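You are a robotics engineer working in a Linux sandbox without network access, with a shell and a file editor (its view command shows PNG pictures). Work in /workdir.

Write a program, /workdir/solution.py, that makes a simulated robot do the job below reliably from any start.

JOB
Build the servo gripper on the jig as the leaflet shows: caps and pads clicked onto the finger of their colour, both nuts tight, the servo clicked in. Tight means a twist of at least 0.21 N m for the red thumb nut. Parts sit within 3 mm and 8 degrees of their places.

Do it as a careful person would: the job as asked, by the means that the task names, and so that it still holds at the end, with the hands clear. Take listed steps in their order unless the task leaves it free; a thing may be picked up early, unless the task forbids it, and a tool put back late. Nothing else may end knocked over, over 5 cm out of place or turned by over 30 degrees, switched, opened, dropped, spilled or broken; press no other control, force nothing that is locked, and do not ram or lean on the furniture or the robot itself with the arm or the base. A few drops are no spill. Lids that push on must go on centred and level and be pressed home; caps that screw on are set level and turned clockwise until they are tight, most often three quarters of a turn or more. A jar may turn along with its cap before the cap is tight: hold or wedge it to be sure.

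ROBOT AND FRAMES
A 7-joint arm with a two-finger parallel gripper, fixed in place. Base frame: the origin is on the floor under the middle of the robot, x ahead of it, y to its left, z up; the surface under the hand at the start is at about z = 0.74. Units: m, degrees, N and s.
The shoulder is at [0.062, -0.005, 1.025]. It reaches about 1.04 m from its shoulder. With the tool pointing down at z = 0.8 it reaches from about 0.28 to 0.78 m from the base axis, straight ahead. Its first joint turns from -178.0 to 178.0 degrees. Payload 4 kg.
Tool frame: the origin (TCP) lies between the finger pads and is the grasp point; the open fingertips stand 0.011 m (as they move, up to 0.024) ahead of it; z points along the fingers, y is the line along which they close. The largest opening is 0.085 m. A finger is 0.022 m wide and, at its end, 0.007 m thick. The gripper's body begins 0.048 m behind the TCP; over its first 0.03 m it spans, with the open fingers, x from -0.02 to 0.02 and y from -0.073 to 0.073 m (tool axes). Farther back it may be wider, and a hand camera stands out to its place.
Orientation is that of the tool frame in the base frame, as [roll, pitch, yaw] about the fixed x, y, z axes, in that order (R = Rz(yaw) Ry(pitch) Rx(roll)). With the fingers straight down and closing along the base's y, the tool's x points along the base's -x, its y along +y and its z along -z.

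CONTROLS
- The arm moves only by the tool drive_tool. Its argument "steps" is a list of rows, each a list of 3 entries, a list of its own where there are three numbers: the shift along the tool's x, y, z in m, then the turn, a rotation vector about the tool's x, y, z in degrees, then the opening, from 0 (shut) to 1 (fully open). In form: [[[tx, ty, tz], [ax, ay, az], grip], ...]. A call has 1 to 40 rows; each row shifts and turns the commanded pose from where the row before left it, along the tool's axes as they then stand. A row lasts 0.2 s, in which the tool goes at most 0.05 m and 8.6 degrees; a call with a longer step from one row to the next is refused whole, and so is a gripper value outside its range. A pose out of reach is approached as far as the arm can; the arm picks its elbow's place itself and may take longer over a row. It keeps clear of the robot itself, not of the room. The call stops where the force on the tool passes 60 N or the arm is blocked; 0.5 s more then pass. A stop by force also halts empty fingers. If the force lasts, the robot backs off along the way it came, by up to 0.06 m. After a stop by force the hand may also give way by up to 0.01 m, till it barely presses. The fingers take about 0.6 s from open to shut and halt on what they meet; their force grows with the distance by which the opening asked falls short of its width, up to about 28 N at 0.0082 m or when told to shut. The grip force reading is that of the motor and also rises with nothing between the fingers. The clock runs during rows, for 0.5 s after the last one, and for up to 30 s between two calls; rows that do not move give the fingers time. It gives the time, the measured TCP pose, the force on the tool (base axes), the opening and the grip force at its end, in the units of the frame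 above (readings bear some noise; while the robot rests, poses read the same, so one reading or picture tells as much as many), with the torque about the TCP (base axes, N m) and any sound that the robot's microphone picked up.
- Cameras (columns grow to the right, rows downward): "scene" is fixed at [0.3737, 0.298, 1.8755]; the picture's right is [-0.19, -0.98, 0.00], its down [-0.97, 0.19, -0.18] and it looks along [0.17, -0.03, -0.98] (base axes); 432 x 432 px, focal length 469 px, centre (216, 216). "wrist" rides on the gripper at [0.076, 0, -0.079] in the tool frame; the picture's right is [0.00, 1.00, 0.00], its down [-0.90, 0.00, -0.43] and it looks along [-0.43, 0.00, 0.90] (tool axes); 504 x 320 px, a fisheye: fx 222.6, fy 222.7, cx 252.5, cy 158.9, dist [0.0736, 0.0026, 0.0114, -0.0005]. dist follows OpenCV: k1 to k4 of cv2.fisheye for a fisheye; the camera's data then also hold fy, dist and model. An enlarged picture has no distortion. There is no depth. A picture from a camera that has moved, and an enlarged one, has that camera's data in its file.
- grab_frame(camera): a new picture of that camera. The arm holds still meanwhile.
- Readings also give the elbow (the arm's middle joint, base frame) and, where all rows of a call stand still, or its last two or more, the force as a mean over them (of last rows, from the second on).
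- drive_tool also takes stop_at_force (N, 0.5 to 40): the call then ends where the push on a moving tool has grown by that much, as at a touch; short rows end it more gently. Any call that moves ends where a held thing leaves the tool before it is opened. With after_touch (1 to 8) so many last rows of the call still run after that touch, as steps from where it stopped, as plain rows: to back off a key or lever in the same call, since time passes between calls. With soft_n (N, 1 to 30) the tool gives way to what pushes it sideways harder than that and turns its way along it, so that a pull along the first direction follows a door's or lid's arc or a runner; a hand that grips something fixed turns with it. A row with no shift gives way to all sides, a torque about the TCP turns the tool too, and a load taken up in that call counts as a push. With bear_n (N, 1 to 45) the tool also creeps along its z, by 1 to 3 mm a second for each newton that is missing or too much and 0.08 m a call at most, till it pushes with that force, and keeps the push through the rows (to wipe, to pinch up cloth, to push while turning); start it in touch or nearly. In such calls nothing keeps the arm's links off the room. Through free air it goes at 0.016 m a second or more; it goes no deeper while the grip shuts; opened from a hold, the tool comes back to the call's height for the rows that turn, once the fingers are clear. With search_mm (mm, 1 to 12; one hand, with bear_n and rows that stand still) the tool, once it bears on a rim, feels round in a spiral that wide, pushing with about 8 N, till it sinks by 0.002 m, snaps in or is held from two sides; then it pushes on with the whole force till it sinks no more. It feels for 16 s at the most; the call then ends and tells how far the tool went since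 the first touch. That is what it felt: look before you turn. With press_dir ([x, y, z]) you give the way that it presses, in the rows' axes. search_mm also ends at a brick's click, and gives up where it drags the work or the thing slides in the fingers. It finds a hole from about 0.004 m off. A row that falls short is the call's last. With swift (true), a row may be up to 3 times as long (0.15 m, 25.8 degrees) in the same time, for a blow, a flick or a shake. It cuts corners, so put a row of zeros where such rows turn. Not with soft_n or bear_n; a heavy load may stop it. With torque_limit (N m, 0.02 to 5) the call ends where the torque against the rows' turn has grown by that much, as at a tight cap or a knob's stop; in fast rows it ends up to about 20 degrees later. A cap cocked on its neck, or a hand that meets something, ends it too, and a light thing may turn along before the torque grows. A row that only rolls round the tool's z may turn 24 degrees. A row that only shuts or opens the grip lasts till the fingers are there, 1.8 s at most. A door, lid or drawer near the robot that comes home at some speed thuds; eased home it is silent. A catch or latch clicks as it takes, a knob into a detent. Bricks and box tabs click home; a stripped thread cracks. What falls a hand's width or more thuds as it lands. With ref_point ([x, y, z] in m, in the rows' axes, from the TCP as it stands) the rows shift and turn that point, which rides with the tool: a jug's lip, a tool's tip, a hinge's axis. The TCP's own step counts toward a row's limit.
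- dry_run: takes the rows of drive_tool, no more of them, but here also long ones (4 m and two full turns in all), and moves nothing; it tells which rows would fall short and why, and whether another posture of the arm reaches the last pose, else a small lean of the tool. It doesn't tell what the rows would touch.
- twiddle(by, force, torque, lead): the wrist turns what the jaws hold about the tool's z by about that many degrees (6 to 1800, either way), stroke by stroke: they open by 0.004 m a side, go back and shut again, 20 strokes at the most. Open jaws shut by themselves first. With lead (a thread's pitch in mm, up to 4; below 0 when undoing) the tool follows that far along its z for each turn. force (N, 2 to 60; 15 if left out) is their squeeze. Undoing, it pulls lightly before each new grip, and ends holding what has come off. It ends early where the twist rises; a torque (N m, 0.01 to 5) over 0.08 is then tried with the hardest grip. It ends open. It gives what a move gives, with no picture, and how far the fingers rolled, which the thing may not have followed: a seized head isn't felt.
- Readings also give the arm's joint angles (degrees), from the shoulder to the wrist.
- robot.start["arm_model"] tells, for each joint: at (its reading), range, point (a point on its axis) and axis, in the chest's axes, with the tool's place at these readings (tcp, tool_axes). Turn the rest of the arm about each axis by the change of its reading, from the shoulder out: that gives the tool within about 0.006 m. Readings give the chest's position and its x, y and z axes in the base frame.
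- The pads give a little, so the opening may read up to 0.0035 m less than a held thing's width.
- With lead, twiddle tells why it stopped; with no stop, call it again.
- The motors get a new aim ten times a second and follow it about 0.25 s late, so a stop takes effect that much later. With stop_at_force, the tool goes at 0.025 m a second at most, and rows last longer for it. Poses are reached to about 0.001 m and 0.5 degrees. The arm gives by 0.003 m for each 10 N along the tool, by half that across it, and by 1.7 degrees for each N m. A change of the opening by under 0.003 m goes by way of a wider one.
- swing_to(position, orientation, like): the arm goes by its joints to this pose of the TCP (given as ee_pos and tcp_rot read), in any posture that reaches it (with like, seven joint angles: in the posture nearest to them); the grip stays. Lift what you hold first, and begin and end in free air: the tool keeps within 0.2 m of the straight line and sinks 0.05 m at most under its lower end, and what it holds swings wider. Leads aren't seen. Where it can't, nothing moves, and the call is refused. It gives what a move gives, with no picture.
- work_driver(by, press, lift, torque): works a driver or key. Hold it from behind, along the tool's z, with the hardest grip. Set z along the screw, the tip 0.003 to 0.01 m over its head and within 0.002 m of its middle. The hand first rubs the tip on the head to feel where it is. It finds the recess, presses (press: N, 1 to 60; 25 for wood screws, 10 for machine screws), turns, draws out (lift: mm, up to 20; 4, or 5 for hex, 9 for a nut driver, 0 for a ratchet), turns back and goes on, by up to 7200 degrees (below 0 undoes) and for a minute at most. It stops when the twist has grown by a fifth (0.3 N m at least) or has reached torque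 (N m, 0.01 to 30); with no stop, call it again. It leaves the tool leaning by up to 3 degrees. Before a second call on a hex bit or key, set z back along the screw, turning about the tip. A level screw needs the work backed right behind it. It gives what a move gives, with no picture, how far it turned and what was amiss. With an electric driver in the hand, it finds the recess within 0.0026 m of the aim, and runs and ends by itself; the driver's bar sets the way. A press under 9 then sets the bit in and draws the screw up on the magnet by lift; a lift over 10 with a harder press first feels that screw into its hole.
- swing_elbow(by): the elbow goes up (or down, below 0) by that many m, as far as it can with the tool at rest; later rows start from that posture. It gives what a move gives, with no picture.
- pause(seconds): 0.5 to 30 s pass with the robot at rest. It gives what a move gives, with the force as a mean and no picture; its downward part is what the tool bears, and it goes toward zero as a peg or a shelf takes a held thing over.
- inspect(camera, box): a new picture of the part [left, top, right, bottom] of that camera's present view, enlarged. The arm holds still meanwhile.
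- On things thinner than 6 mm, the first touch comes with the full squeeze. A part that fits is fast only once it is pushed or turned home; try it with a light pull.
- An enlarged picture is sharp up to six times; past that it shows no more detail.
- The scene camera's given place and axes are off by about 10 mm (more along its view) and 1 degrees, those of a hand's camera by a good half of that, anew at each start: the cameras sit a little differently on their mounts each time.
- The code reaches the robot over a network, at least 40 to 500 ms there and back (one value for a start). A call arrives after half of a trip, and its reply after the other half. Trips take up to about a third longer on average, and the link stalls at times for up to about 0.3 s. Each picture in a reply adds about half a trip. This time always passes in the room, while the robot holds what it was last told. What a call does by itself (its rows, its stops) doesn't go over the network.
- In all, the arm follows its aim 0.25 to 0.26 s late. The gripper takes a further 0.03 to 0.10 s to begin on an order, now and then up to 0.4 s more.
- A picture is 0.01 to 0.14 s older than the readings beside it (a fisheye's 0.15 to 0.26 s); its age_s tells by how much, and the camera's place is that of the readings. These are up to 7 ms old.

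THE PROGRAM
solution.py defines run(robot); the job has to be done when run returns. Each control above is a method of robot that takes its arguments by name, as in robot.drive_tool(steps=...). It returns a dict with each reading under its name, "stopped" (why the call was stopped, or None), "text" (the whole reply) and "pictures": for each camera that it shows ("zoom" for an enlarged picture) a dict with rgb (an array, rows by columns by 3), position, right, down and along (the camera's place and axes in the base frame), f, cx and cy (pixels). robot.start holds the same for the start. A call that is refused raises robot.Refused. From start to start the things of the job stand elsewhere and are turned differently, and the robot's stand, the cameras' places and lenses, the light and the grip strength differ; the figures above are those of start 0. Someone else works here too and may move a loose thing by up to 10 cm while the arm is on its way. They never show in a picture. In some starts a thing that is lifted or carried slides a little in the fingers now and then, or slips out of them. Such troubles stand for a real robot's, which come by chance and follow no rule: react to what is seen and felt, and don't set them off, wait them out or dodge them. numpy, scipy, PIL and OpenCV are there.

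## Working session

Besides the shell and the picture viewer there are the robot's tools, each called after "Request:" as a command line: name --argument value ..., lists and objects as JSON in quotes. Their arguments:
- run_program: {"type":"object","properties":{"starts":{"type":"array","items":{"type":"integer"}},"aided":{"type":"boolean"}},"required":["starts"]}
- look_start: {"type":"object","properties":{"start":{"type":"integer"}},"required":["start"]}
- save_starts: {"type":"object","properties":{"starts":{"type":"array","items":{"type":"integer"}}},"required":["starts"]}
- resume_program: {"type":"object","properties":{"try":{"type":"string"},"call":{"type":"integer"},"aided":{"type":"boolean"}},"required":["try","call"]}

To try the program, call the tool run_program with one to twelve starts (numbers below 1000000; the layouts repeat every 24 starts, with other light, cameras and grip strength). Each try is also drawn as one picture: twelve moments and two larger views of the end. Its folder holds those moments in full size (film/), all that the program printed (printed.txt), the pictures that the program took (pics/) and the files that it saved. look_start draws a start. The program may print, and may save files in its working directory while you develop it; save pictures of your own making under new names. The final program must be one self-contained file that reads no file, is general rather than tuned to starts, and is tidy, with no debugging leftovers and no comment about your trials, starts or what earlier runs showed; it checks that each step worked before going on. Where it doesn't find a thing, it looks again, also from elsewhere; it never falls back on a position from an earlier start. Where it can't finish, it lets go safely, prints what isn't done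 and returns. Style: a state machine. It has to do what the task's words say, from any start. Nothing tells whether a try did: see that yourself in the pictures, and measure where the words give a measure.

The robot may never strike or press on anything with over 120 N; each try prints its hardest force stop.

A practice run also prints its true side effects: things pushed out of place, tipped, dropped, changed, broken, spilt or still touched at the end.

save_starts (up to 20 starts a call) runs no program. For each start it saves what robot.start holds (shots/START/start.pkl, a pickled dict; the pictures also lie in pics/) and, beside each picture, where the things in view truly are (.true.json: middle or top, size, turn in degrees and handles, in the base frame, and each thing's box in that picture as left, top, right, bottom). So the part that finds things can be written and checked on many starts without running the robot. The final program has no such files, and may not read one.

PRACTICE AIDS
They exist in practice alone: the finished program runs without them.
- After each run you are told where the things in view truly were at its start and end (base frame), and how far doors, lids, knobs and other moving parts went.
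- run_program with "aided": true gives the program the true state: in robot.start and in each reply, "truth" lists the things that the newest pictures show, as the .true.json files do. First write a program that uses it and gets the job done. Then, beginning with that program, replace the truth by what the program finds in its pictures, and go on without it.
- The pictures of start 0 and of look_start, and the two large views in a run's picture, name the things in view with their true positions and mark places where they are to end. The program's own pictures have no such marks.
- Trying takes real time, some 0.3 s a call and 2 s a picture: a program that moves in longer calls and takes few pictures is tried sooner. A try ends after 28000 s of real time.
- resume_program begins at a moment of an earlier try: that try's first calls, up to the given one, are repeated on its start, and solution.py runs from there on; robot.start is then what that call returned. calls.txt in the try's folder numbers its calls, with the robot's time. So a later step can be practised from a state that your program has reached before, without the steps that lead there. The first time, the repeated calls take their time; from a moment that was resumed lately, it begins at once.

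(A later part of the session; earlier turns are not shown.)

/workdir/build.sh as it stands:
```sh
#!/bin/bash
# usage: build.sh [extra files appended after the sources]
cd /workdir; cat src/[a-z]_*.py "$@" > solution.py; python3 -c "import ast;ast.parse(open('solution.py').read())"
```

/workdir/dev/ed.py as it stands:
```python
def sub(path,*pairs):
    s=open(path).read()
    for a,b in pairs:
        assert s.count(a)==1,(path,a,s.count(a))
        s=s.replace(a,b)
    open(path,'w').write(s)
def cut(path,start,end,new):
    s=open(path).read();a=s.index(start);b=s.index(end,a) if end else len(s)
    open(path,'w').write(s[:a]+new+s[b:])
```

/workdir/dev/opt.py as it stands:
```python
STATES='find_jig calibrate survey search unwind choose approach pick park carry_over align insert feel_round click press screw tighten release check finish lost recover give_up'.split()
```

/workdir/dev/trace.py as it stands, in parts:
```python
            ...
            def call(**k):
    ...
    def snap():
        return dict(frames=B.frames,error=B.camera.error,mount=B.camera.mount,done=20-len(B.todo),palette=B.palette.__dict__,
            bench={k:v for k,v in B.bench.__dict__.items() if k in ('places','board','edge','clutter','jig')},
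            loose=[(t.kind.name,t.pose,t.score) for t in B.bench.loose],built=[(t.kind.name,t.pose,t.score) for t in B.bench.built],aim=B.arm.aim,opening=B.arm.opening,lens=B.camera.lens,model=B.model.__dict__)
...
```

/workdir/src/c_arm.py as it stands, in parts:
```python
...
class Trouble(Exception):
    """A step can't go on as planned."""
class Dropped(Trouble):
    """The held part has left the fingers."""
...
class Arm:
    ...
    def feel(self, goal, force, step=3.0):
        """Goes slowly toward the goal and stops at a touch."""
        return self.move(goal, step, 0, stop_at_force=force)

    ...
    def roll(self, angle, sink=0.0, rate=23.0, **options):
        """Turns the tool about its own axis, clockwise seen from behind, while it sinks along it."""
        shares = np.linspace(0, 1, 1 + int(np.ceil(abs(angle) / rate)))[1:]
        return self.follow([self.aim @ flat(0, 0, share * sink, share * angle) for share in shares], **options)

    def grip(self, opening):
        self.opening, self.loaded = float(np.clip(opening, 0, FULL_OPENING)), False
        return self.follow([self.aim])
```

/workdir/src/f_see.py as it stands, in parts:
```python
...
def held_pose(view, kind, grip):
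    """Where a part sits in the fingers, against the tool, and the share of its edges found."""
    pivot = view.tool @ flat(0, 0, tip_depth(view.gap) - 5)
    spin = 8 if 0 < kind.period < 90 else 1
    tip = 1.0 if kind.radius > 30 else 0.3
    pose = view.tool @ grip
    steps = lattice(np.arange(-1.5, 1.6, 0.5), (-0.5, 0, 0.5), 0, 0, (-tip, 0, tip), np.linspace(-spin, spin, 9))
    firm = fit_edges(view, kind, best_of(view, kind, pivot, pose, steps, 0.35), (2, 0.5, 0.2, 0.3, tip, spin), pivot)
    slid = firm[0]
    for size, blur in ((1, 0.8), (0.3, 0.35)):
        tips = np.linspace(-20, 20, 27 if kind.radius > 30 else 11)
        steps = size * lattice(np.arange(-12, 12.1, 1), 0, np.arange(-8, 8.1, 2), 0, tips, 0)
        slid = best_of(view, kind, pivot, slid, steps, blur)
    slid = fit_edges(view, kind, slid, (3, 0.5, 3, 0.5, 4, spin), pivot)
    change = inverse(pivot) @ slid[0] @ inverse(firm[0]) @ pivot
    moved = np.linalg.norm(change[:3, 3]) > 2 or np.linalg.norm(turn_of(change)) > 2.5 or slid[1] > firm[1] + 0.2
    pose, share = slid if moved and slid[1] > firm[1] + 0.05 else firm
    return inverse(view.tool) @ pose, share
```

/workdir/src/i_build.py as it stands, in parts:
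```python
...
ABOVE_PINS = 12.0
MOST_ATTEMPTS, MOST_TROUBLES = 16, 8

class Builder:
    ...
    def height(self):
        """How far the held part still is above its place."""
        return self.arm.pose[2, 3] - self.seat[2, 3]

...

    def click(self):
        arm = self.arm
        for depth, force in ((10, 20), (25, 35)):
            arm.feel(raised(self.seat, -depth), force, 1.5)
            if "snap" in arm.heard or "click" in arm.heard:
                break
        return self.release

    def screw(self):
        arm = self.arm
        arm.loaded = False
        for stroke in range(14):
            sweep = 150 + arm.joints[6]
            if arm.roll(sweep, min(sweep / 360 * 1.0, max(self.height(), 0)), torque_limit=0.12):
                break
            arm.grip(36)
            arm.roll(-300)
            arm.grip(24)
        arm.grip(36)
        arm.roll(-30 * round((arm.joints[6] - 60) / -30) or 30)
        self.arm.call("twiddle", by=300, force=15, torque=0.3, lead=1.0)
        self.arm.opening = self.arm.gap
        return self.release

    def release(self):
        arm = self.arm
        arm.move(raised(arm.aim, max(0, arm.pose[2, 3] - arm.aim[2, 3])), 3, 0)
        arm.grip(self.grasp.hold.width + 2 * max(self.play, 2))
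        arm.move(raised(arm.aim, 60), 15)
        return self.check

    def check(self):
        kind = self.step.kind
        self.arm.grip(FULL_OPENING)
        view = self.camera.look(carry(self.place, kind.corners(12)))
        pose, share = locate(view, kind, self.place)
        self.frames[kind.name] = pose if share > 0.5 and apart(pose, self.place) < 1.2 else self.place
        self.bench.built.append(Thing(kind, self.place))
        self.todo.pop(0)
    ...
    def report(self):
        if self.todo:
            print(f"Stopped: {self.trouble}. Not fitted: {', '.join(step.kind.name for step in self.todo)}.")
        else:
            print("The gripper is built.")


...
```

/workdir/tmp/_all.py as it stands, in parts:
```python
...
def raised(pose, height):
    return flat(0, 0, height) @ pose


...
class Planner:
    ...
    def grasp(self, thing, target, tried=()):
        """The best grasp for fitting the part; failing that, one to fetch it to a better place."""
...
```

```bash
cd /workdir && cat dev/trace.py dev/lib.py dev/ed.py dev/pics.py tmp/d6.py; ls runs; cat runs/012_start2/printed.txt | head -80
```

```text
# ======== development only: logging and resuming ========
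import pickle,time,os,re,sys,traceback
OPT=dict(stop=None,resume=None)
exec(open('/workdir/dev/opt.py').read())
def _fmt(p,n=2): return ' '.join(f'{x:.{n}f}' for x in p)
def _six(a,b):
    d=inverse(a)@b;return _fmt(np.r_[d[:3,3],turn_of(d)],1)
def run(robot):
    t0=time.time();log=[];ctx=dict(state='',n=0,pics=0);det=open('detail.txt','w',buffering=1);pend=[]
    def say(*a,quiet=False):
        flush()
        if not quiet: print(*a)
        print(*a,file=det)
    def flush():
        while pend:
            line,pose=pend.pop(0);print(line.replace('@AIM',_six(B.arm.aim,pose)),file=det)
    st=robot.start
    if OPT['resume']:
        d=os.path.dirname(OPT['resume'])
        st=dict(pickle.load(open(d+'/start.pkl','rb')))
        first_pose=dict(st);st.update({k:v for k,v in robot.pause(seconds=0.5).items() if k!='pictures'});ctx['n']=OPT.get('call',0)+1
    pickle.dump(first_pose if OPT['resume'] else st,open('start.pkl','wb'))
    class R:
        start=st;Refused=robot.Refused
        def __getattr__(s,n):
            f=getattr(robot,n)
            def call(**k):
                flush();ctx['n']+=1
                try: o=f(**k)
                except robot.Refused as e: say('   REFUSED',n,e);raise
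                if n=='inspect':
                    ctx['pics']+=1
                    log.append(dict(pic=o['pictures']['zoom'],pose=B.arm.pose,gap=B.arm.gap,tag=ctx['state'],step=20-len(B.todo),grip=getattr(B,'grip',None),place=getattr(B,'place',None),n=ctx['n'],truth=o.get('truth')))
                else:
                    ctx['clock']=o.get('clock')
                    extra=' / '.join(l for l in o['text'].split('\n') if not re.match(r'(clock|ee_pos|tcp_rot|ft_force|torque|finger_gap|grasp_force|joint angles|elbow|chest|mean force|joints allow|truth)',l) and l.strip())
                    extra=re.sub(r"stopped in row (\d+): the force on the tool changed by as much as was asked; the commanded pose now lies on the row's line, as far along as the tool got",r'STOP\1',extra)[:OPT.get('chars',300)]
                    pose=frame(1000*np.array(o['ee_pos']),Rotation.from_euler('xyz',o['tcp_rot'],degrees=True).as_matrix())
                    ref=B.seat if hasattr(B,'seat') and ctx['state'] in ('insert','screw','tighten','press','click','release','feel_round') else B.grasp.pose if ctx['state']=='pick' else None
                    rel=f"rel[{_six(ref,pose)}]" if ref is not None else f"at[{_fmt(pose[:3,3],0)}]"
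                    line=f"   #{ctx['n']} {o['clock']:.0f}s {n.replace('drive_tool','d%d'%len(k.get('steps',[])))} F[{_fmt(o['ft_force'],1)}] Tz {o['torque'][2]:.2f} g{o['finger_gap']*1e3:.1f} {rel} aim[@AIM] q7 {o['joint angles'][6]:.0f} {extra}"
                    pend.append((line,pose))
                    if extra and not re.fullmatch(r'(STOP\d+)? ?/? ?(heard: snap)?',extra): print(line.replace(' aim[@AIM]',''))
                return o
            return call
    B=Builder(R());G=globals()
    def spy(name,show):
        if name not in G: return
        f=G[name]
        def g(*a,**k):
            o=f(*a,**k);say('   ',name,f'pic{len(log)-1}',show(o,*a),quiet=True);return o
        G[name]=g
    spy('held_pose',lambda o,v,k,g,*r:f'share {o[1]:.2f} mid-shift(tool) {_fmt(carry(o[0],k.middle)-carry(g,k.middle))} turn {_fmt(turn_of(o[0]@inverse(g)))} gap {v.gap:.1f}')
    spy('settle',lambda o,v,t:f'share {o[1]:.2f} score {t.score:.2f} at {_fmt(carry(inverse(B.frames["jig"]),carry(o[0],t.kind.middle))[:2])} moved {apart(o[0],t.pose):.1f}')
    _loc=G['locate']
    def loc(v,k,p,*a,**kw):
        o=_loc(v,k,p,*a,**kw)
        if ctx['state'] in ('check','finish'): say(f'    locate {k.name} pic{len(log)-1} share {o[1]:.2f} off {_six(p,o[0])}',quiet=True)
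        return o
    G['locate']=loc
    def snap():
        return dict(frames=B.frames,error=B.camera.error,mount=B.camera.mount,done=20-len(B.todo),palette=B.palette.__dict__,
            bench={k:v for k,v in B.bench.__dict__.items() if k in ('places','board','edge','clutter','jig')},
            loose=[(t.kind.name,t.pose,t.score) for t in B.bench.loose],built=[(t.kind.name,t.pose,t.score) for t in B.bench.built],aim=B.arm.aim,opening=B.arm.opening,lens=B.camera.lens,model=B.model.__dict__)
    if OPT['resume']:
        S=pickle.load(open(OPT['resume'],'rb'));K={k.name:k for k in KINDS}
        B.frames=S['frames'];B.camera.error=S['error'];B.camera.mount=S['mount'];B.camera.lens=S['lens'];B.todo=list(LEAFLET)[S['done']:]
        B.palette=Palette.__new__(Palette);B.palette.__dict__.update(S['palette']);B.model.__dict__.update(S['model'])
        b=B.bench=Bench.__new__(Bench);b.__dict__.update(S['bench']);b.palette=B.palette;b.plate=Thing(JIG,raised(b.jig,-JIG_HEIGHT))
        b.loose=[Thing(K[n],p,s) for n,p,s in S['loose']];b.built=[Thing(K[n],p,s) for n,p,s in S['built']]
        B.planner=Planner(B.model,b);B.arm.aim=S['aim'];B.arm.opening=S['opening']
    def dump():
        pickle.dump(dict(log=log,error=B.camera.error,mount=B.camera.mount,jig=B.frames.get('jig'),palette=B.palette.__dict__ if hasattr(B,'palette') else None),open('log.pkl','wb'))
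    seen=[]
    def wrapstate(name):
        f=getattr(B,name)
        def g():
            flush();ctx['state']=name;done=20-len(B.todo)
            if name=='choose' and ctx.get('saved')!=done:
                ctx['saved']=done;pickle.dump(snap(),open(f'snap{done}.pkl','wb'))
                if seen: print('   ',' '.join(seen));seen.clear()
                say(f"== {done} {B.todo[0].kind.name if B.todo else 'end'} call {ctx['n']} clock {ctx.get('clock')} real {time.time()-t0:.0f} q {B.arm.joints.round()}",quiet=True)
                seen.append(f"{done} {B.todo[0].kind.name if B.todo else 'end'} @{ctx['n']}:")
                if OPT['stop'] is not None and done>=OPT['stop']: return None
            if name=='pick': gr=B.grasp;say(f"  pick builds={gr.builds} cost {gr.cost:.1f} lean {tilt_of(gr.pose):.0f} twist {B.model.twist(gr.pose):.0f} open {gr.opening:.0f} hold {np.round(gr.hold.point)}",quiet=True)
            else: say('  '+name,quiet=True)
            if name not in QUIET: seen.append(name+(f'({B.trouble})' if name in ('recover','give_up') else ''))
            return f()
        setattr(B,name,g)
    QUIET=('choose','carry_over','align','release','check','click')
    for name in STATES:
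        if hasattr(B,name): wrapstate(name)
    if OPT['resume']: B.find_jig=B.choose
    try: B.run()
    except Exception: traceback.print_exc(file=sys.stdout)
    finally:
        flush();dump();print('   ',' '.join(seen))
        say(f"END done {20-len(B.todo)} calls {ctx['n']} pics {ctx['pics']} real {time.time()-t0:.0f}")
import glob,pickle,json,sys,types,time
sys.path.insert(0,'/workdir/dev')
src=''.join(open(f).read() for f in sorted(glob.glob('/workdir/src/[a-z]_*.py')))
open('/workdir/tmp/_all.py','w').write(src)
exec(compile(src,'/workdir/tmp/_all.py','exec'))
from show import sheet
def mkview(l,L,error=None):
    cam=types.SimpleNamespace(mount=L['mount'],error=L['error'] if error is None else error,arm=types.SimpleNamespace(gap=l['gap']))
    return View(l['pic'],cam)
def load(path): return pickle.load(open(path,'rb'))
NAMES={'black palm plate':(PALM,(0,0)),'orange finger':(FINGERS['orange'],(-17,62)),'green finger':(FINGERS['green'],(17,62)),
 'orange gear arm':(GEAR_ARMS['orange'],(23.3,6.5)),'green gear arm':(GEAR_ARMS['green'],(-23,8)),'white link':(LINK,(0,0)),'brass pinion':(PINION,(0,0)),
 'blue cover plate':(COVER,(0,0)),'metal spacer':(SPACER,(0,0)),'orange retaining cap':(CAPS['orange'],(0,0)),'green retaining cap':(CAPS['green'],(0,0)),
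 'orange fingertip pad':(PADS['orange'],(0,0)),'green fingertip pad':(PADS['green'],(0,0)),'red thumb nut':(NUT,(0,0)),'servo':(SERVO,(0,0))}
def truth(s):
    out={}
    for c in ('scene','wrist'):
        for t in json.load(open(f'/workdir/shots/{s}/pics/000_{c}.true.json'))['things']:
            if t['name'] in NAMES:
                k,o=NAMES[t['name']]
                out[(t['name'],tuple(t['centre']))]=(k,flat(t['centre'][0]*1e3,t['centre'][1]*1e3,740,t['yaw'])@flat(-o[0],-o[1],0))
            else: print('unknown',t['name'])
    return list(out.values())
def sub(path,*pairs):
    s=open(path).read()
    for a,b in pairs:
        assert s.count(a)==1,(path,a,s.count(a))
        s=s.replace(a,b)
    open(path,'w').write(s)
def cut(path,start,end,new):
    s=open(path).read();a=s.index(start);b=s.index(end,a) if end else len(s)
    open(path,'w').write(s[:a]+new+s[b:])
import pickle,cv2,numpy as np,sys
# usage: pics.py out cols size run:i,j run:i ...
ims=[];S=int(sys.argv[3]);C=int(sys.argv[2])
for a in sys.argv[4:]:
    r,idx=a.split(':');L=pickle.load(open(f'/workdir/runs/{r}/log.pkl','rb'))
    for i in map(int,idx.split(',')):
        im=np.array(L['log'][i]['pic']['rgb']);s=S/max(im.shape[:2]);im=cv2.resize(im,None,fx=s,fy=s,interpolation=cv2.INTER_AREA)
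        c=np.zeros((S,S,3),np.uint8);c[:im.shape[0],:im.shape[1]]=im;cv2.putText(c,f"{r[:3]}s{r[9:]}:{i} {L['log'][i]['tag']}",(5,16),0,0.5,(255,255,0),1);ims.append(c)
while len(ims)%C: ims.append(ims[0]*0)
cv2.imwrite(sys.argv[1],np.vstack([np.hstack(ims[k:k+C]) for k in range(0,len(ims),C)])[...,::-1])
__name__='x'
exec(open('/workdir/tmp/d4.py').read())
t=time.time()
for r,i,k,v,g in data:
    if not r.startswith('012'): continue
    out=[]
    for d in ((0,0,0,0,0,0),(4,0,0,0,0,0),(0,0,-4,0,0,0),(-5,0,-3,0,7,0)):
        piv=flat(0,0,tip_depth(v.gap)-5);g0=piv@nudge(np.array(d,float))@inverse(piv)@g
        p,s=held_pose(v,k,g0);e=carry(p,k.middle)-carry(g,k.middle)
        out.append(f"{e[0]:5.1f} {e[2]:5.1f} {turn_of(p@inverse(g))[1]:5.1f} s{s:.2f}")
    print(f"{k.name:16s}",' | '.join(out))
print(time.time()-t)
002_start0
003_start0
004_start0
005_start0
006_start0
007_start0
008_start1
008_start2
008_start3
008_start4
008_start5
008_start6
009_start0
010_start0
011_start0
012_start0
012_start1
012_start2
    find_jig calibrate survey
    0 palm @37: approach pick insert
    1 green finger @60: approach pick insert
    2 orange finger @86: approach pick insert
    3 green gear arm @107: approach pick insert
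    4 orange gear arm @130: approach pick insert
    5 pinion @152: approach pick insert
   #198 368s d23 F[0.8 -1.3 0.1] Tz 0.03 g0.1 at[505 362 813] q7 37 stopped in row 17: the held thing left the tool; the commanded pose is now the measured one
    6 link @175: approach pick park approach pick lost approach pick insert
    7 link @225: approach pick park unwind approach pick insert
    8 green pad @261: approach pick approach approach pick insert
    9 orange pad @298: approach pick park approach pick insert
   #365 665s d3 F[0.3 0.4 0.5] Tz 0.01 g16.1 rel[-2.2 1.7 2.0 0.1 0.1 -0.3] q7 8 the tool went since the first touch: [-0.0006, -0.0037, -0.0065] / heard: snap / stopped in row 3: it sank and bears again, or is held from two sides; the commanded pose is now the measured one
    10 green cap @335: approach pick insert insert
    11 green cap @371: approach pick insert
    12 orange cap @391: approach pick insert
    13 orange cap @412: approach pick park approach pick insert
    14 spacer @448: approach pick insert
    15 spacer @474: approach pick park approach pick insert insert
    16 cover @515: approach pick insert
   #585 1076s d14 F[-0.3 1.0 0.4] Tz -0.08 g26.7 rel[-0.3 -1.3 1.2 0.0 0.1 80.9] q7 -53 stopped in row 13: the torque grew by the amount asked; the commanded pose is now the measured one
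   #588 1092s twiddle F[-0.3 1.4 -0.7] Tz -0.02 g41.3 rel[1.1 0.9 1.2 -0.1 0.2 -16.7] q7 -1 fingers rolled: 11.0 / strokes: 2 / stopped: the twist at the wrist rose to the torque asked for
    17 thumb nut @540: approach pick insert screw
   #653 1247s d14 F[2.5 -0.7 -0.4] Tz -0.16 g27.1 rel[1.5 1.4 0.9 0.5 0.0 51.4] q7 -28 stopped in row 14: the torque grew by the amount asked; the commanded pose is now the measured one
   #656 1262s twiddle F[0.0 0.7 -0.2] Tz -0.01 g41.0 rel[1.4 0.6 0.1 0.2 0.4 -19.2] q7 -9 fingers rolled: 11.0 / strokes: 2 / stopped: the twist at the wrist rose to the torque asked for
    18 thumb nut @593: unwind approach pick park approach pick insert screw
    19 servo @661: approach pick insert insert
The gripper is built.
    20 end @690: finish
END done 20 calls 691 pics 87 real 1981
```

View /workdir/start0/pics/000_scene.png

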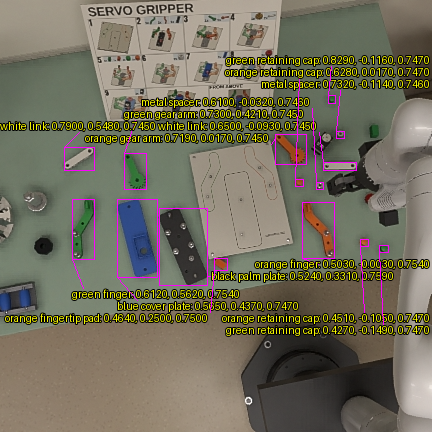

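```bash
cd /workdir && grep -n "== 17" runs/012_start2/detail.txt; sed -n '/== 17/,/== 18/p' runs/012_start2/detail.txt | cut -c1-190; sed -n '/== 19/,$p' runs/012_start2/detail.txt | cut -c1-190; grep "^==" runs/012_start2/detail.txt | cut -c1-70
```

```text
723:== 17 thumb nut call 540 clock 958.1 real 1059 q [29. 38.  0. 90.  0. 52. 15.]
== 17 thumb nut call 540 clock 958.1 real 1059 q [29. 38.  0. 90.  0. 52. 15.]
  choose
  approach
   #541 962s d10 F[0.5 0.1 -0.1] Tz 0.00 g85.1 at[454 103 845] aim[-0.1 0.1 0.2 0.1 0.1 -0.2] q7 6 
   #542 963s pause F[-0.5 -0.4 0.0] Tz -0.02 g85.1 at[454 103 845] aim[0.1 0.2 -0.0 0.1 0.2 -0.1] q7 6 
    settle pic76 share 0.66 score 0.90 at 70.51 -141.00 moved 1.3
  pick builds=True cost 0.1 lean 0 twist -6 open 38 hold [0 0]
   #544 966s d6 F[-0.4 1.3 -0.8] Tz 0.00 g37.5 rel[0.1 0.6 -74.5 0.1 0.2 -0.3] aim[0.1 0.6 0.5 0.1 0.2 -0.3] q7 1 
   #545 969s d12 F[-0.2 -0.4 -0.2] Tz -0.03 g37.5 rel[-0.6 0.1 -14.8 0.1 0.1 -0.3] aim[-0.6 0.1 0.7 0.1 0.1 -0.3] q7 2 
   #546 971s d7 F[-0.9 -0.4 1.2] Tz 0.01 g37.5 rel[-0.2 0.4 0.6 0.1 0.1 -0.3] aim[-0.2 0.4 0.6 0.1 0.1 -0.3] q7 3 
   #547 972s d1 F[0.0 -0.2 -0.4] Tz 0.00 g28.1 rel[-0.2 0.4 0.5 0.1 0.2 0.2] aim[-0.2 0.4 0.5 0.1 0.2 0.2] q7 2 
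   #548 974s d4 F[0.0 0.5 0.3] Tz 0.01 g28.1 rel[0.0 0.8 -24.1 0.1 0.2 0.2] aim[0.0 0.8 0.9 0.1 0.2 0.2] q7 2 
  carry_over
   #549 977s d15 F[-0.2 0.2 -0.5] Tz -0.02 g28.1 at[562 307 828] aim[-0.2 0.8 0.4 0.2 -0.0 0.3] q7 13 
  align
   #550 979s pause F[-0.3 -0.6 -0.3] Tz -0.02 g28.1 at[562 307 828] aim[-0.3 0.9 0.5 0.2 -0.0 0.3] q7 13 
    held_pose pic77 share 0.62 mid-shift(tool) 0.16 -0.27 -0.15 turn -0.08 -0.12 0.46 gap 28.1
  insert
   #552 981s d5 F[-0.4 -0.3 0.0] Tz -0.01 g28.1 rel[-1.3 1.0 -9.6 0.1 -0.1 0.2] aim[0.0 0.0 0.0 0.1 -0.1 0.2] q7 13 
   #553 982s d2 F[0.4 -0.7 -0.3] Tz -0.02 g28.1 rel[1.3 -0.0 -9.3 0.1 -0.1 0.1] aim[0.0 0.0 0.0 0.1 -0.1 0.1] q7 13 
   #554 983s d1 F[0.4 -0.6 -1.2] Tz -0.01 g28.1 rel[0.6 -0.2 -11.1 0.1 -0.0 0.2] aim[0.0 0.0 0.0 0.1 -0.0 0.2] q7 13 
   #555 984s d1 F[0.3 1.1 -1.2] Tz -0.03 g28.1 rel[0.3 -0.1 -9.5 0.1 -0.1 0.2] aim[0.3 -0.1 0.5 0.1 -0.1 0.2] q7 13 
   #556 986s d5 F[-1.3 -1.4 3.5] Tz -0.03 g28.1 rel[-0.9 -0.1 -5.8 0.1 -0.1 0.2] aim[-0.9 -0.1 -1.3 0.1 -0.1 0.2] q7 14 
  screw
   #557 989s d8 F[1.5 0.4 2.5] Tz -0.01 g28.1 rel[0.6 0.9 -5.7 0.4 0.4 163.9] aim[-0.3 -1.1 -1.6 0.3 -0.2 0.0] q7 -112 
   #558 990s d1 F[0.3 0.6 -1.0] Tz -0.01 g36.4 rel[0.2 0.1 -3.7 -0.1 -0.2 163.9] aim[-0.1 -0.1 0.4 -0.1 0.1 0.0] q7 -113 
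   #559 995s d14 F[0.8 -0.7 -0.1] Tz 0.00 g36.4 rel[0.2 0.5 -3.7 0.0 0.3 -136.1] aim[-0.5 -0.3 0.4 -0.2 0.1 0.0] q7 115 
   #560 997s d1 F[1.1 -0.2 0.9] Tz -0.01 g28.0 rel[-0.1 0.1 -3.4 0.2 0.3 -135.9] aim[-0.1 -0.2 0.7 -0.1 0.2 0.2] q7 115 
   #561 1001s d12 F[1.0 -0.3 -0.3] Tz -0.03 g28.0 rel[-0.2 0.1 -2.8 -0.0 0.1 128.8] aim[0.3 0.1 0.5 0.1 0.0 0.3] q7 -84 
   #562 1002s d1 F[0.1 0.3 0.0] Tz 0.03 g36.0 rel[-0.4 -0.3 -2.5 -0.0 0.1 128.6] aim[0.0 0.5 0.8 0.1 0.0 0.1] q7 -84 
   #563 1007s d14 F[0.0 -0.6 -0.6] Tz 0.00 g36.0 rel[-0.5 1.0 -2.2 -0.1 0.6 -171.6] aim[0.4 -1.1 1.1 -0.4 -0.0 -0.1] q7 150 
   #564 1008s d1 F[0.1 0.1 0.5] Tz 0.01 g27.9 rel[-0.1 0.3 -2.6 0.1 0.4 -171.6] aim[0.0 -0.3 0.7 -0.3 0.1 -0.1] q7 150 
   #565 1014s d14 F[-0.9 -1.7 1.8] Tz -0.01 g27.9 rel[-0.1 0.2 -1.7 -0.1 0.3 128.4] aim[0.2 -0.0 0.8 0.2 0.1 0.2] q7 -80 
   #566 1015s d1 F[-0.5 -0.4 0.1] Tz 0.00 g35.9 rel[-0.3 0.2 -1.1 -0.1 0.3 128.4] aim[0.4 0.2 1.4 0.2 0.1 0.2] q7 -80 
   #567 1020s d14 F[-0.1 -0.9 0.4] Tz 0.01 g35.9 rel[-0.9 0.2 0.3 -0.5 0.2 -171.6] aim[0.9 -0.3 2.8 -0.2 -0.3 0.2] q7 145 
   #568 1021s d1 F[0.0 -0.4 0.9] Tz -0.01 g27.9 rel[-1.1 -0.1 0.2 -0.3 0.2 -171.5] aim[1.1 -0.0 2.7 -0.2 -0.2 0.3] q7 144 
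   #569 1026s d13 F[1.1 -1.5 0.2] Tz -0.02 g27.9 rel[-0.6 0.1 -0.1 -0.2 0.3 122.8] aim[0.4 0.4 2.4 0.1 0.2 0.1] q7 -75 
   #570 1027s d1 F[-0.5 -0.6 0.0] Tz 0.02 g35.7 rel[-0.6 0.4 -1.3 -0.1 0.1 122.8] aim[0.6 0.3 1.2 0.0 0.1 0.1] q7 -75 
   #571 1032s d14 F[0.8 1.2 0.3] Tz 0.01 g35.7 rel[-0.3 -0.1 -1.2 0.0 0.2 -177.7] aim[0.3 0.0 1.3 -0.1 0.0 -0.4] q7 150 
   #572 1033s d1 F[1.9 0.3 -0.4] Tz 0.02 g27.8 rel[-0.7 -0.2 -0.7 0.0 0.0 -177.5] aim[0.7 0.1 1.8 -0.0 0.0 -0.2] q7 150 
   #573 1038s d14 F[3.1 -1.2 -0.9] Tz 0.01 g27.8 rel[-0.4 0.2 0.0 -0.1 -0.1 122.7] aim[0.4 0.2 1.8 -0.1 0.0 0.3] q7 -78 
   #574 1040s d1 F[0.1 0.3 -0.2] Tz -0.01 g35.9 rel[-0.4 0.2 -1.1 0.0 -0.1 122.5] aim[0.4 0.2 0.7 -0.1 -0.1 0.1] q7 -78 
   #575 1045s d14 F[-0.2 0.0 -0.8] Tz -0.02 g35.9 rel[-0.8 0.8 -1.2 -0.3 0.0 -177.6] aim[0.8 -0.8 0.6 -0.0 -0.2 0.0] q7 153 
   #576 1046s d1 F[1.4 1.7 -0.3] Tz -0.04 g28.1 rel[-0.6 0.7 -0.9 -0.3 0.2 -177.4] aim[0.6 -0.7 0.9 -0.1 -0.2 0.2] q7 153 
   #577 1051s d14 F[0.1 0.1 2.6] Tz -0.05 g28.1 rel[-0.2 0.3 0.3 0.0 0.2 125.8] aim[0.4 0.0 1.3 0.1 0.0 0.1] q7 -82 
   #578 1052s d1 F[-0.1 0.4 0.4] Tz -0.03 g36.1 rel[-0.9 -0.3 1.4 -0.1 0.2 125.7] aim[0.3 0.9 2.4 0.1 0.1 0.0] q7 -82 
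   #579 1058s d14 F[-1.3 -0.2 -0.3] Tz 0.05 g36.1 rel[-0.4 0.6 0.8 -0.3 0.1 -174.4] aim[0.3 -0.6 1.8 -0.1 -0.2 -0.1] q7 148 
   #580 1059s d1 F[0.2 0.4 0.5] Tz -0.01 g28.3 rel[-0.3 0.2 0.6 -0.3 0.1 -174.3] aim[0.3 -0.3 1.6 -0.1 -0.2 0.0] q7 148 
   #581 1064s d13 F[0.6 0.8 -0.7] Tz -0.05 g28.3 rel[-0.1 0.3 1.4 0.2 0.2 124.0] aim[0.3 -0.1 2.4 0.2 -0.1 -0.1] q7 -80 
   #582 1065s d1 F[-0.3 -0.1 -0.6] Tz -0.03 g35.9 rel[-0.1 0.3 1.3 0.1 0.3 123.8] aim[0.3 -0.1 2.3 0.2 0.0 -0.3] q7 -80 
   #583 1070s d14 F[-0.2 0.5 0.5] Tz 0.02 g35.9 rel[-0.3 0.7 0.4 -0.3 0.3 -176.4] aim[0.3 -0.7 1.4 -0.2 -0.2 -0.5] q7 150 
   #584 1071s d1 F[0.7 -0.6 -0.2] Tz -0.02 g27.9 rel[-0.8 -0.1 0.9 -0.1 0.1 -176.3] aim[0.8 0.0 1.9 -0.1 -0.1 -0.4] q7 150 
   #585 1076s d14 F[-0.3 1.0 0.4] Tz -0.08 g26.7 rel[-0.3 -1.3 1.2 0.0 0.1 80.9] aim[0.0 0.0 0.0 0.0 0.0 0.0] q7 -53 stopped in row 13: the torque grew by the amount asked; the commanded pos
   #586 1077s d1 F[-0.4 0.2 1.2] Tz -0.03 g36.4 rel[-0.3 -1.2 1.2 0.0 0.1 80.8] aim[0.1 0.0 -0.0 -0.0 -0.0 -0.1] q7 -53 
   #587 1080s d6 F[0.0 0.1 0.3] Tz 0.00 g36.4 rel[-0.4 -1.0 1.3 0.2 -0.0 -39.2] aim[-0.3 0.2 0.1 0.2 0.0 -0.1] q7 19 
   #588 1092s twiddle F[-0.3 1.4 -0.7] Tz -0.02 g41.3 rel[1.1 0.9 1.2 -0.1 0.2 -16.7] aim[0.0 0.0 0.0 0.0 0.0 0.0] q7 -1 fingers rolled: 11.0 / strokes: 2 / stopped: the twist at the wrist r
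  release
   #589 1093s d1 F[0.4 -1.1 -0.7] Tz 0.04 g41.3 rel[1.1 0.9 1.2 -0.1 0.2 -16.7] aim[0.0 0.0 0.0 0.0 0.0 0.0] q7 -1 
   #590 1094s d1 F[0.8 -0.1 -0.3] Tz 0.00 g37.2 rel[1.1 0.9 1.2 -0.1 0.2 -16.7] aim[0.0 0.0 0.0 0.0 0.0 0.0] q7 -1 
   #591 1096s d6 F[-0.6 -0.5 -0.9] Tz -0.02 g37.2 rel[0.7 -0.2 -58.9 -0.1 0.2 -16.7] aim[-0.5 -1.1 -0.1 0.0 0.0 0.0] q7 2 
  check
   #592 1098s d1 F[-0.3 0.4 -0.1] Tz 0.02 g85.3 at[562 308 866] aim[-0.6 -0.9 0.7 0.0 0.0 0.0] q7 1 
    locate thumb nut pic78 share 0.65 off -0.4 0.1 0.0 -0.0 0.0 4.8
== 18 thumb nut call 593 clock 1097.8 real 1475 q [  7.  58. -56.  69.  47.  75.   1.]
== 19 servo call 661 clock 1267.3 real 1900 q [ 11.  31. -22. 104.  15.  47.  -6.]
  choose
  approach
   #662 1271s d11 F[-0.1 -0.2 1.0] Tz -0.01 g85.2 at[639 168 853] aim[-0.4 -0.8 0.7 -0.1 0.1 -0.1] q7 -28 
   #663 1272s pause F[0.8 -0.7 0.4] Tz 0.00 g85.2 at[639 168 854] aim[-0.4 -0.8 0.4 0.0 0.1 -0.1] q7 -28 
    settle pic83 share 0.64 score 0.99 at 153.04 33.90 moved 2.0
  pick builds=True cost 0.6 lean 0 twist -21 open 38 hold [0 0]
   #665 1275s d5 F[-0.1 -0.3 -0.1] Tz 0.00 g37.6 rel[0.1 -0.8 -74.4 -0.1 0.1 -0.3] aim[0.1 -0.8 0.6 -0.1 0.1 -0.3] q7 -26 
   #666 1278s d10 F[-0.8 0.1 0.1] Tz 0.03 g37.6 rel[-0.3 -0.1 -26.3 -0.1 0.1 -0.3] aim[-0.3 -0.1 -0.3 -0.1 0.1 -0.3] q7 -26 
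   #667 1281s d11 F[0.5 0.1 0.7] Tz 0.01 g37.6 rel[-0.5 -0.2 1.0 -0.1 0.1 -0.3] aim[-0.5 -0.2 1.0 -0.1 0.1 -0.3] q7 -26 
   #668 1282s d1 F[0.2 -0.3 -0.6] Tz -0.02 g27.9 rel[-0.5 -0.4 0.6 -0.1 0.1 -0.3] aim[-0.5 -0.4 0.6 -0.1 0.1 -0.3] q7 -26 
   #669 1284s d4 F[0.3 0.5 -0.4] Tz 0.00 g27.9 rel[-0.6 -1.7 -24.7 0.0 0.1 -0.3] aim[-0.6 -1.7 0.3 0.0 0.1 -0.3] q7 -26 
  carry_over
   #670 1287s d13 F[0.0 0.4 -0.2] Tz 0.03 g27.9 at[493 228 834] aim[0.3 0.5 0.2 0.4 -0.1 -0.2] q7 2 
  align
   #671 1288s pause F[-0.2 0.6 -1.4] Tz -0.01 g27.9 at[493 228 834] aim[0.3 0.4 0.2 0.4 -0.1 -0.2] q7 2 
    held_pose pic84 share 0.90 mid-shift(tool) 0.00 -0.33 0.95 turn 0.09 1.07 0.13 gap 27.9
  insert
   #673 1290s d4 F[0.2 -1.2 0.0] Tz -0.01 g27.9 rel[-0.2 0.0 -7.7 -0.0 -0.0 -0.0] aim[-0.0 0.0 0.3 -0.0 -0.0 -0.0] q7 1 
   #674 1292s d5 F[-1.1 -0.7 3.6] Tz 0.01 g27.9 rel[-0.0 -0.0 -4.3 -0.0 0.1 -0.0] aim[-0.0 0.0 -1.8 -0.0 0.1 -0.0] q7 1 
   #675 1294s d5 F[-0.6 0.0 -0.7] Tz 0.02 g27.9 rel[-0.3 0.5 -16.6 -0.0 -0.0 -0.0] aim[-0.0 0.5 1.4 -0.0 -0.0 -0.0] q7 2 
  align
   #676 1295s pause F[1.5 -0.7 -1.1] Tz 0.00 g27.9 at[494 228 834] aim[-0.0 0.5 1.5 -0.0 -0.0 -0.0] q7 2 
    held_pose pic85 share 0.91 mid-shift(tool) -0.02 0.02 0.08 turn 0.02 0.05 0.03 gap 27.9
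  insert
   #678 1298s d4 F[0.3 0.3 -0.2] Tz -0.01 g27.9 rel[-0.4 -0.2 -6.3 0.0 0.0 0.0] aim[0.0 0.0 0.0 0.0 0.0 0.0] q7 1 
   #679 1299s d2 F[-0.3 0.1 -0.9] Tz 0.00 g27.9 rel[0.2 0.6 -8.5 0.0 0.0 0.0] aim[0.0 0.0 0.0 0.0 0.0 0.0] q7 1 
   #680 1300s d1 F[-1.0 0.1 -0.8] Tz 0.02 g27.9 rel[-0.9 -0.0 -7.1 0.0 0.0 0.0] aim[0.0 0.0 0.0 0.0 0.0 0.0] q7 1 
   #681 1301s d1 F[0.3 0.5 0.0] Tz 0.01 g27.9 rel[0.8 -0.2 -8.2 0.0 0.0 0.0] aim[0.0 0.0 0.0 0.0 0.0 0.0] q7 1 
   #682 1302s d1 F[-0.6 -0.5 -1.2] Tz 0.00 g27.9 rel[-0.9 -0.1 -8.4 0.0 0.0 0.0] aim[-0.7 -0.2 -0.4 0.0 0.0 0.0] q7 1 
   #683 1303s d5 F[0.6 -0.8 -0.1] Tz -0.01 g27.9 rel[-0.4 0.1 -3.4 0.0 0.0 0.0] aim[-0.3 0.1 -0.9 0.0 0.0 0.0] q7 1 
   #684 1305s d3 F[1.1 -1.9 0.8] Tz -0.01 g27.9 rel[-0.9 0.5 0.8 0.1 0.6 0.0] aim[-1.0 0.5 -1.2 0.1 0.6 0.0] q7 1 heard: snap
  click
   #685 1307s d6 F[-4.2 -4.8 16.1] Tz -0.06 g27.9 rel[-0.9 0.4 0.9 0.0 0.4 0.1] aim[-1.0 0.4 -9.1 0.0 0.4 0.1] q7 1 
  release
   #686 1308s d4 F[-0.2 -0.8 -2.3] Tz -0.08 g27.9 rel[-0.9 0.3 0.7 0.0 0.3 0.1] aim[-0.9 0.3 -0.2 0.0 0.3 0.1] q7 1 
   #687 1310s d1 F[-0.6 0.0 0.6] Tz -0.04 g38.1 rel[-1.5 -0.4 -0.5 -0.0 0.3 -0.4] aim[-1.5 -0.4 -1.4 -0.0 0.3 -0.4] q7 1 
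   #688 1312s d6 F[0.0 -1.2 0.5] Tz -0.01 g38.1 rel[-2.4 0.2 -59.7 -0.0 0.3 -0.4] aim[-1.4 0.0 -0.6 -0.0 0.3 -0.4] q7 4 
  check
   #689 1313s d1 F[-0.2 -0.7 0.0] Tz -0.03 g85.1 at[493 228 877] aim[-1.4 0.0 -0.2 -0.0 0.2 -0.4] q7 4 
    locate servo pic86 share 0.70 off 0.1 0.0 -0.0 0.0 0.0 0.1
== 20 end call 690 clock 1312.9 real 1978 q [ 14.  37. -23.  91.  17.  56.   4.]
  choose
  finish
   #691 1317s d13 F[0.2 -0.2 -0.3] Tz 0.01 g85.1 at[454 222 1030] aim[-1.4 0.3 -0.3 0.3 -0.2 -0.3] q7 -7 
END done 20 calls 691 pics 87 real 1981
== 0 palm call 37 clock 62.7 real 85 q [21. 28. 12. 80. -9. 45.  6.]
== 1 green finger call 60 clock 121.8 real 136 q [29. 40. -0. 90.  0. 
== 2 orange finger call 86 clock 168.9 real 182 q [ 44.  48.  10.  74.
== 3 green gear arm call 107 clock 205.1 real 218 q [24. 49.  0. 72. -
== 4 orange gear arm call 130 clock 243.2 real 257 q [ 25.  40. -17.  
== 5 pinion call 152 clock 280.6 real 305 q [ 34.  42.  15.  85. -12. 
== 6 link call 175 clock 318.8 real 351 q [28. 35.  0. 95.  0. 50. 14.
== 7 link call 225 clock 411.1 real 445 q [ 54.  47.  31.  79. -25.  6
== 8 green pad call 261 clock 482.6 real 523 q [ 34.  48.  15.  72. -1
== 9 orange pad call 298 clock 547.7 real 622 q [38. 53.  3. 60. -3. 6
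== 10 green cap call 335 clock 613.9 real 703 q [29. 59.  1. 47. -0. 7
== 11 green cap call 371 clock 673.1 real 778 q [38. 39. -1. 87.  0. 5
== 12 orange cap call 391 clock 710.0 real 814 q [39. 45.  0. 76. -0. 
== 13 orange cap call 412 clock 746.2 real 849 q [26. 43.  7. 79. -6. 
== 14 spacer call 448 clock 806.9 real 901 q [27. 48.  6. 69. -5. 61. 
== 15 spacer call 474 clock 847.5 real 941 q [34. 49.  5. 68. -4. 64. 
== 16 cover call 515 clock 918.0 real 1012 q [ 28.  32.   3. 104.  -2.
== 17 thumb nut call 540 clock 958.1 real 1059 q [29. 38.  0. 90.  0. 
== 18 thumb nut call 593 clock 1097.8 real 1475 q [  7.  58. -56.  69.
== 19 servo call 661 clock 1267.3 real 1900 q [ 11.  31. -22. 104.  15
== 20 end call 690 clock 1312.9 real 1978 q [ 14.  37. -23.  91.  17. 
```

```bash
cd /workdir && cat > tmp/e1.py <<'EOF'
exec(open('dev/ed.py').read())
sub('src/f_see.py',("pose, share = slid if moved and slid[1] > firm[1] + 0.05 else firm","pose, share = slid if moved and slid[1] > firm[1] + 0.12 else firm"))
cut('src/i_build.py','    def click(self):','    def release(self):','''    def click(self):
        """Presses the part home till it is heard to snap."""
        arm = self.arm
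        for depth, force in ((10, 20), (25, 35)):
            arm.feel(raised(self.seat, -depth), force, 1.5)
            if "snap" in arm.heard or "click" in arm.heard:
                return self.release
        raise Trouble(f"the {self.step.kind.name} doesn't click in")

    def screw(self):
        """Runs the nut down, stroke by stroke, till it bears on the cover."""
        arm, width, turned = self.arm, self.grasp.hold.width, 0
        for _ in range(MOST_STROKES):
            sweep = STROKE / 2 + arm.joints[6]
            bears = arm.roll(sweep, np.clip(self.height(), 0, sweep / 360 * PITCH), torque_limit=0.12)
            turned += 0 if bears else sweep
            arm.grip(width + 8)
            if bears and turned > 180 * self.step.lead / PITCH:
                arm.roll(min(arm.joints[6] - 60, -30))
                return self.tighten
            arm.roll(-STROKE)
            arm.grip(width - 3.5)
            if arm.gap < width - 2.8:
                raise Dropped("the nut has come off its stud")
        self.doubts.append("a thumb nut doesn't run down")
        return self.release

    def tighten(self):
        arm = self.arm
        for _ in range(3):
            reply = arm.call("twiddle", by=300, force=15, torque=TIGHT, lead=PITCH)
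            arm.opening = arm.gap
            if "rose to the torque" in reply["text"]:
                return self.release
        self.doubts.append("a thumb nut isn't tight")
        return self.release

''')
sub('src/i_build.py',("MOST_ATTEMPTS, MOST_TROUBLES = 16, 8","STROKE, PITCH, TIGHT = 300.0, 1.0, 0.3\nMOST_ATTEMPTS, MOST_TROUBLES, MOST_STROKES = 16, 8, 14"),
("""        else:
            print("The gripper is built.")""","""        elif self.doubts:
            print(f"All parts are on, but: {'; '.join(self.doubts)}.")
        else:
            print("The gripper is built.")"""))
EOF
python3 tmp/e1.py && ./build.sh dev/trace.py
```

```text
(no output)
```

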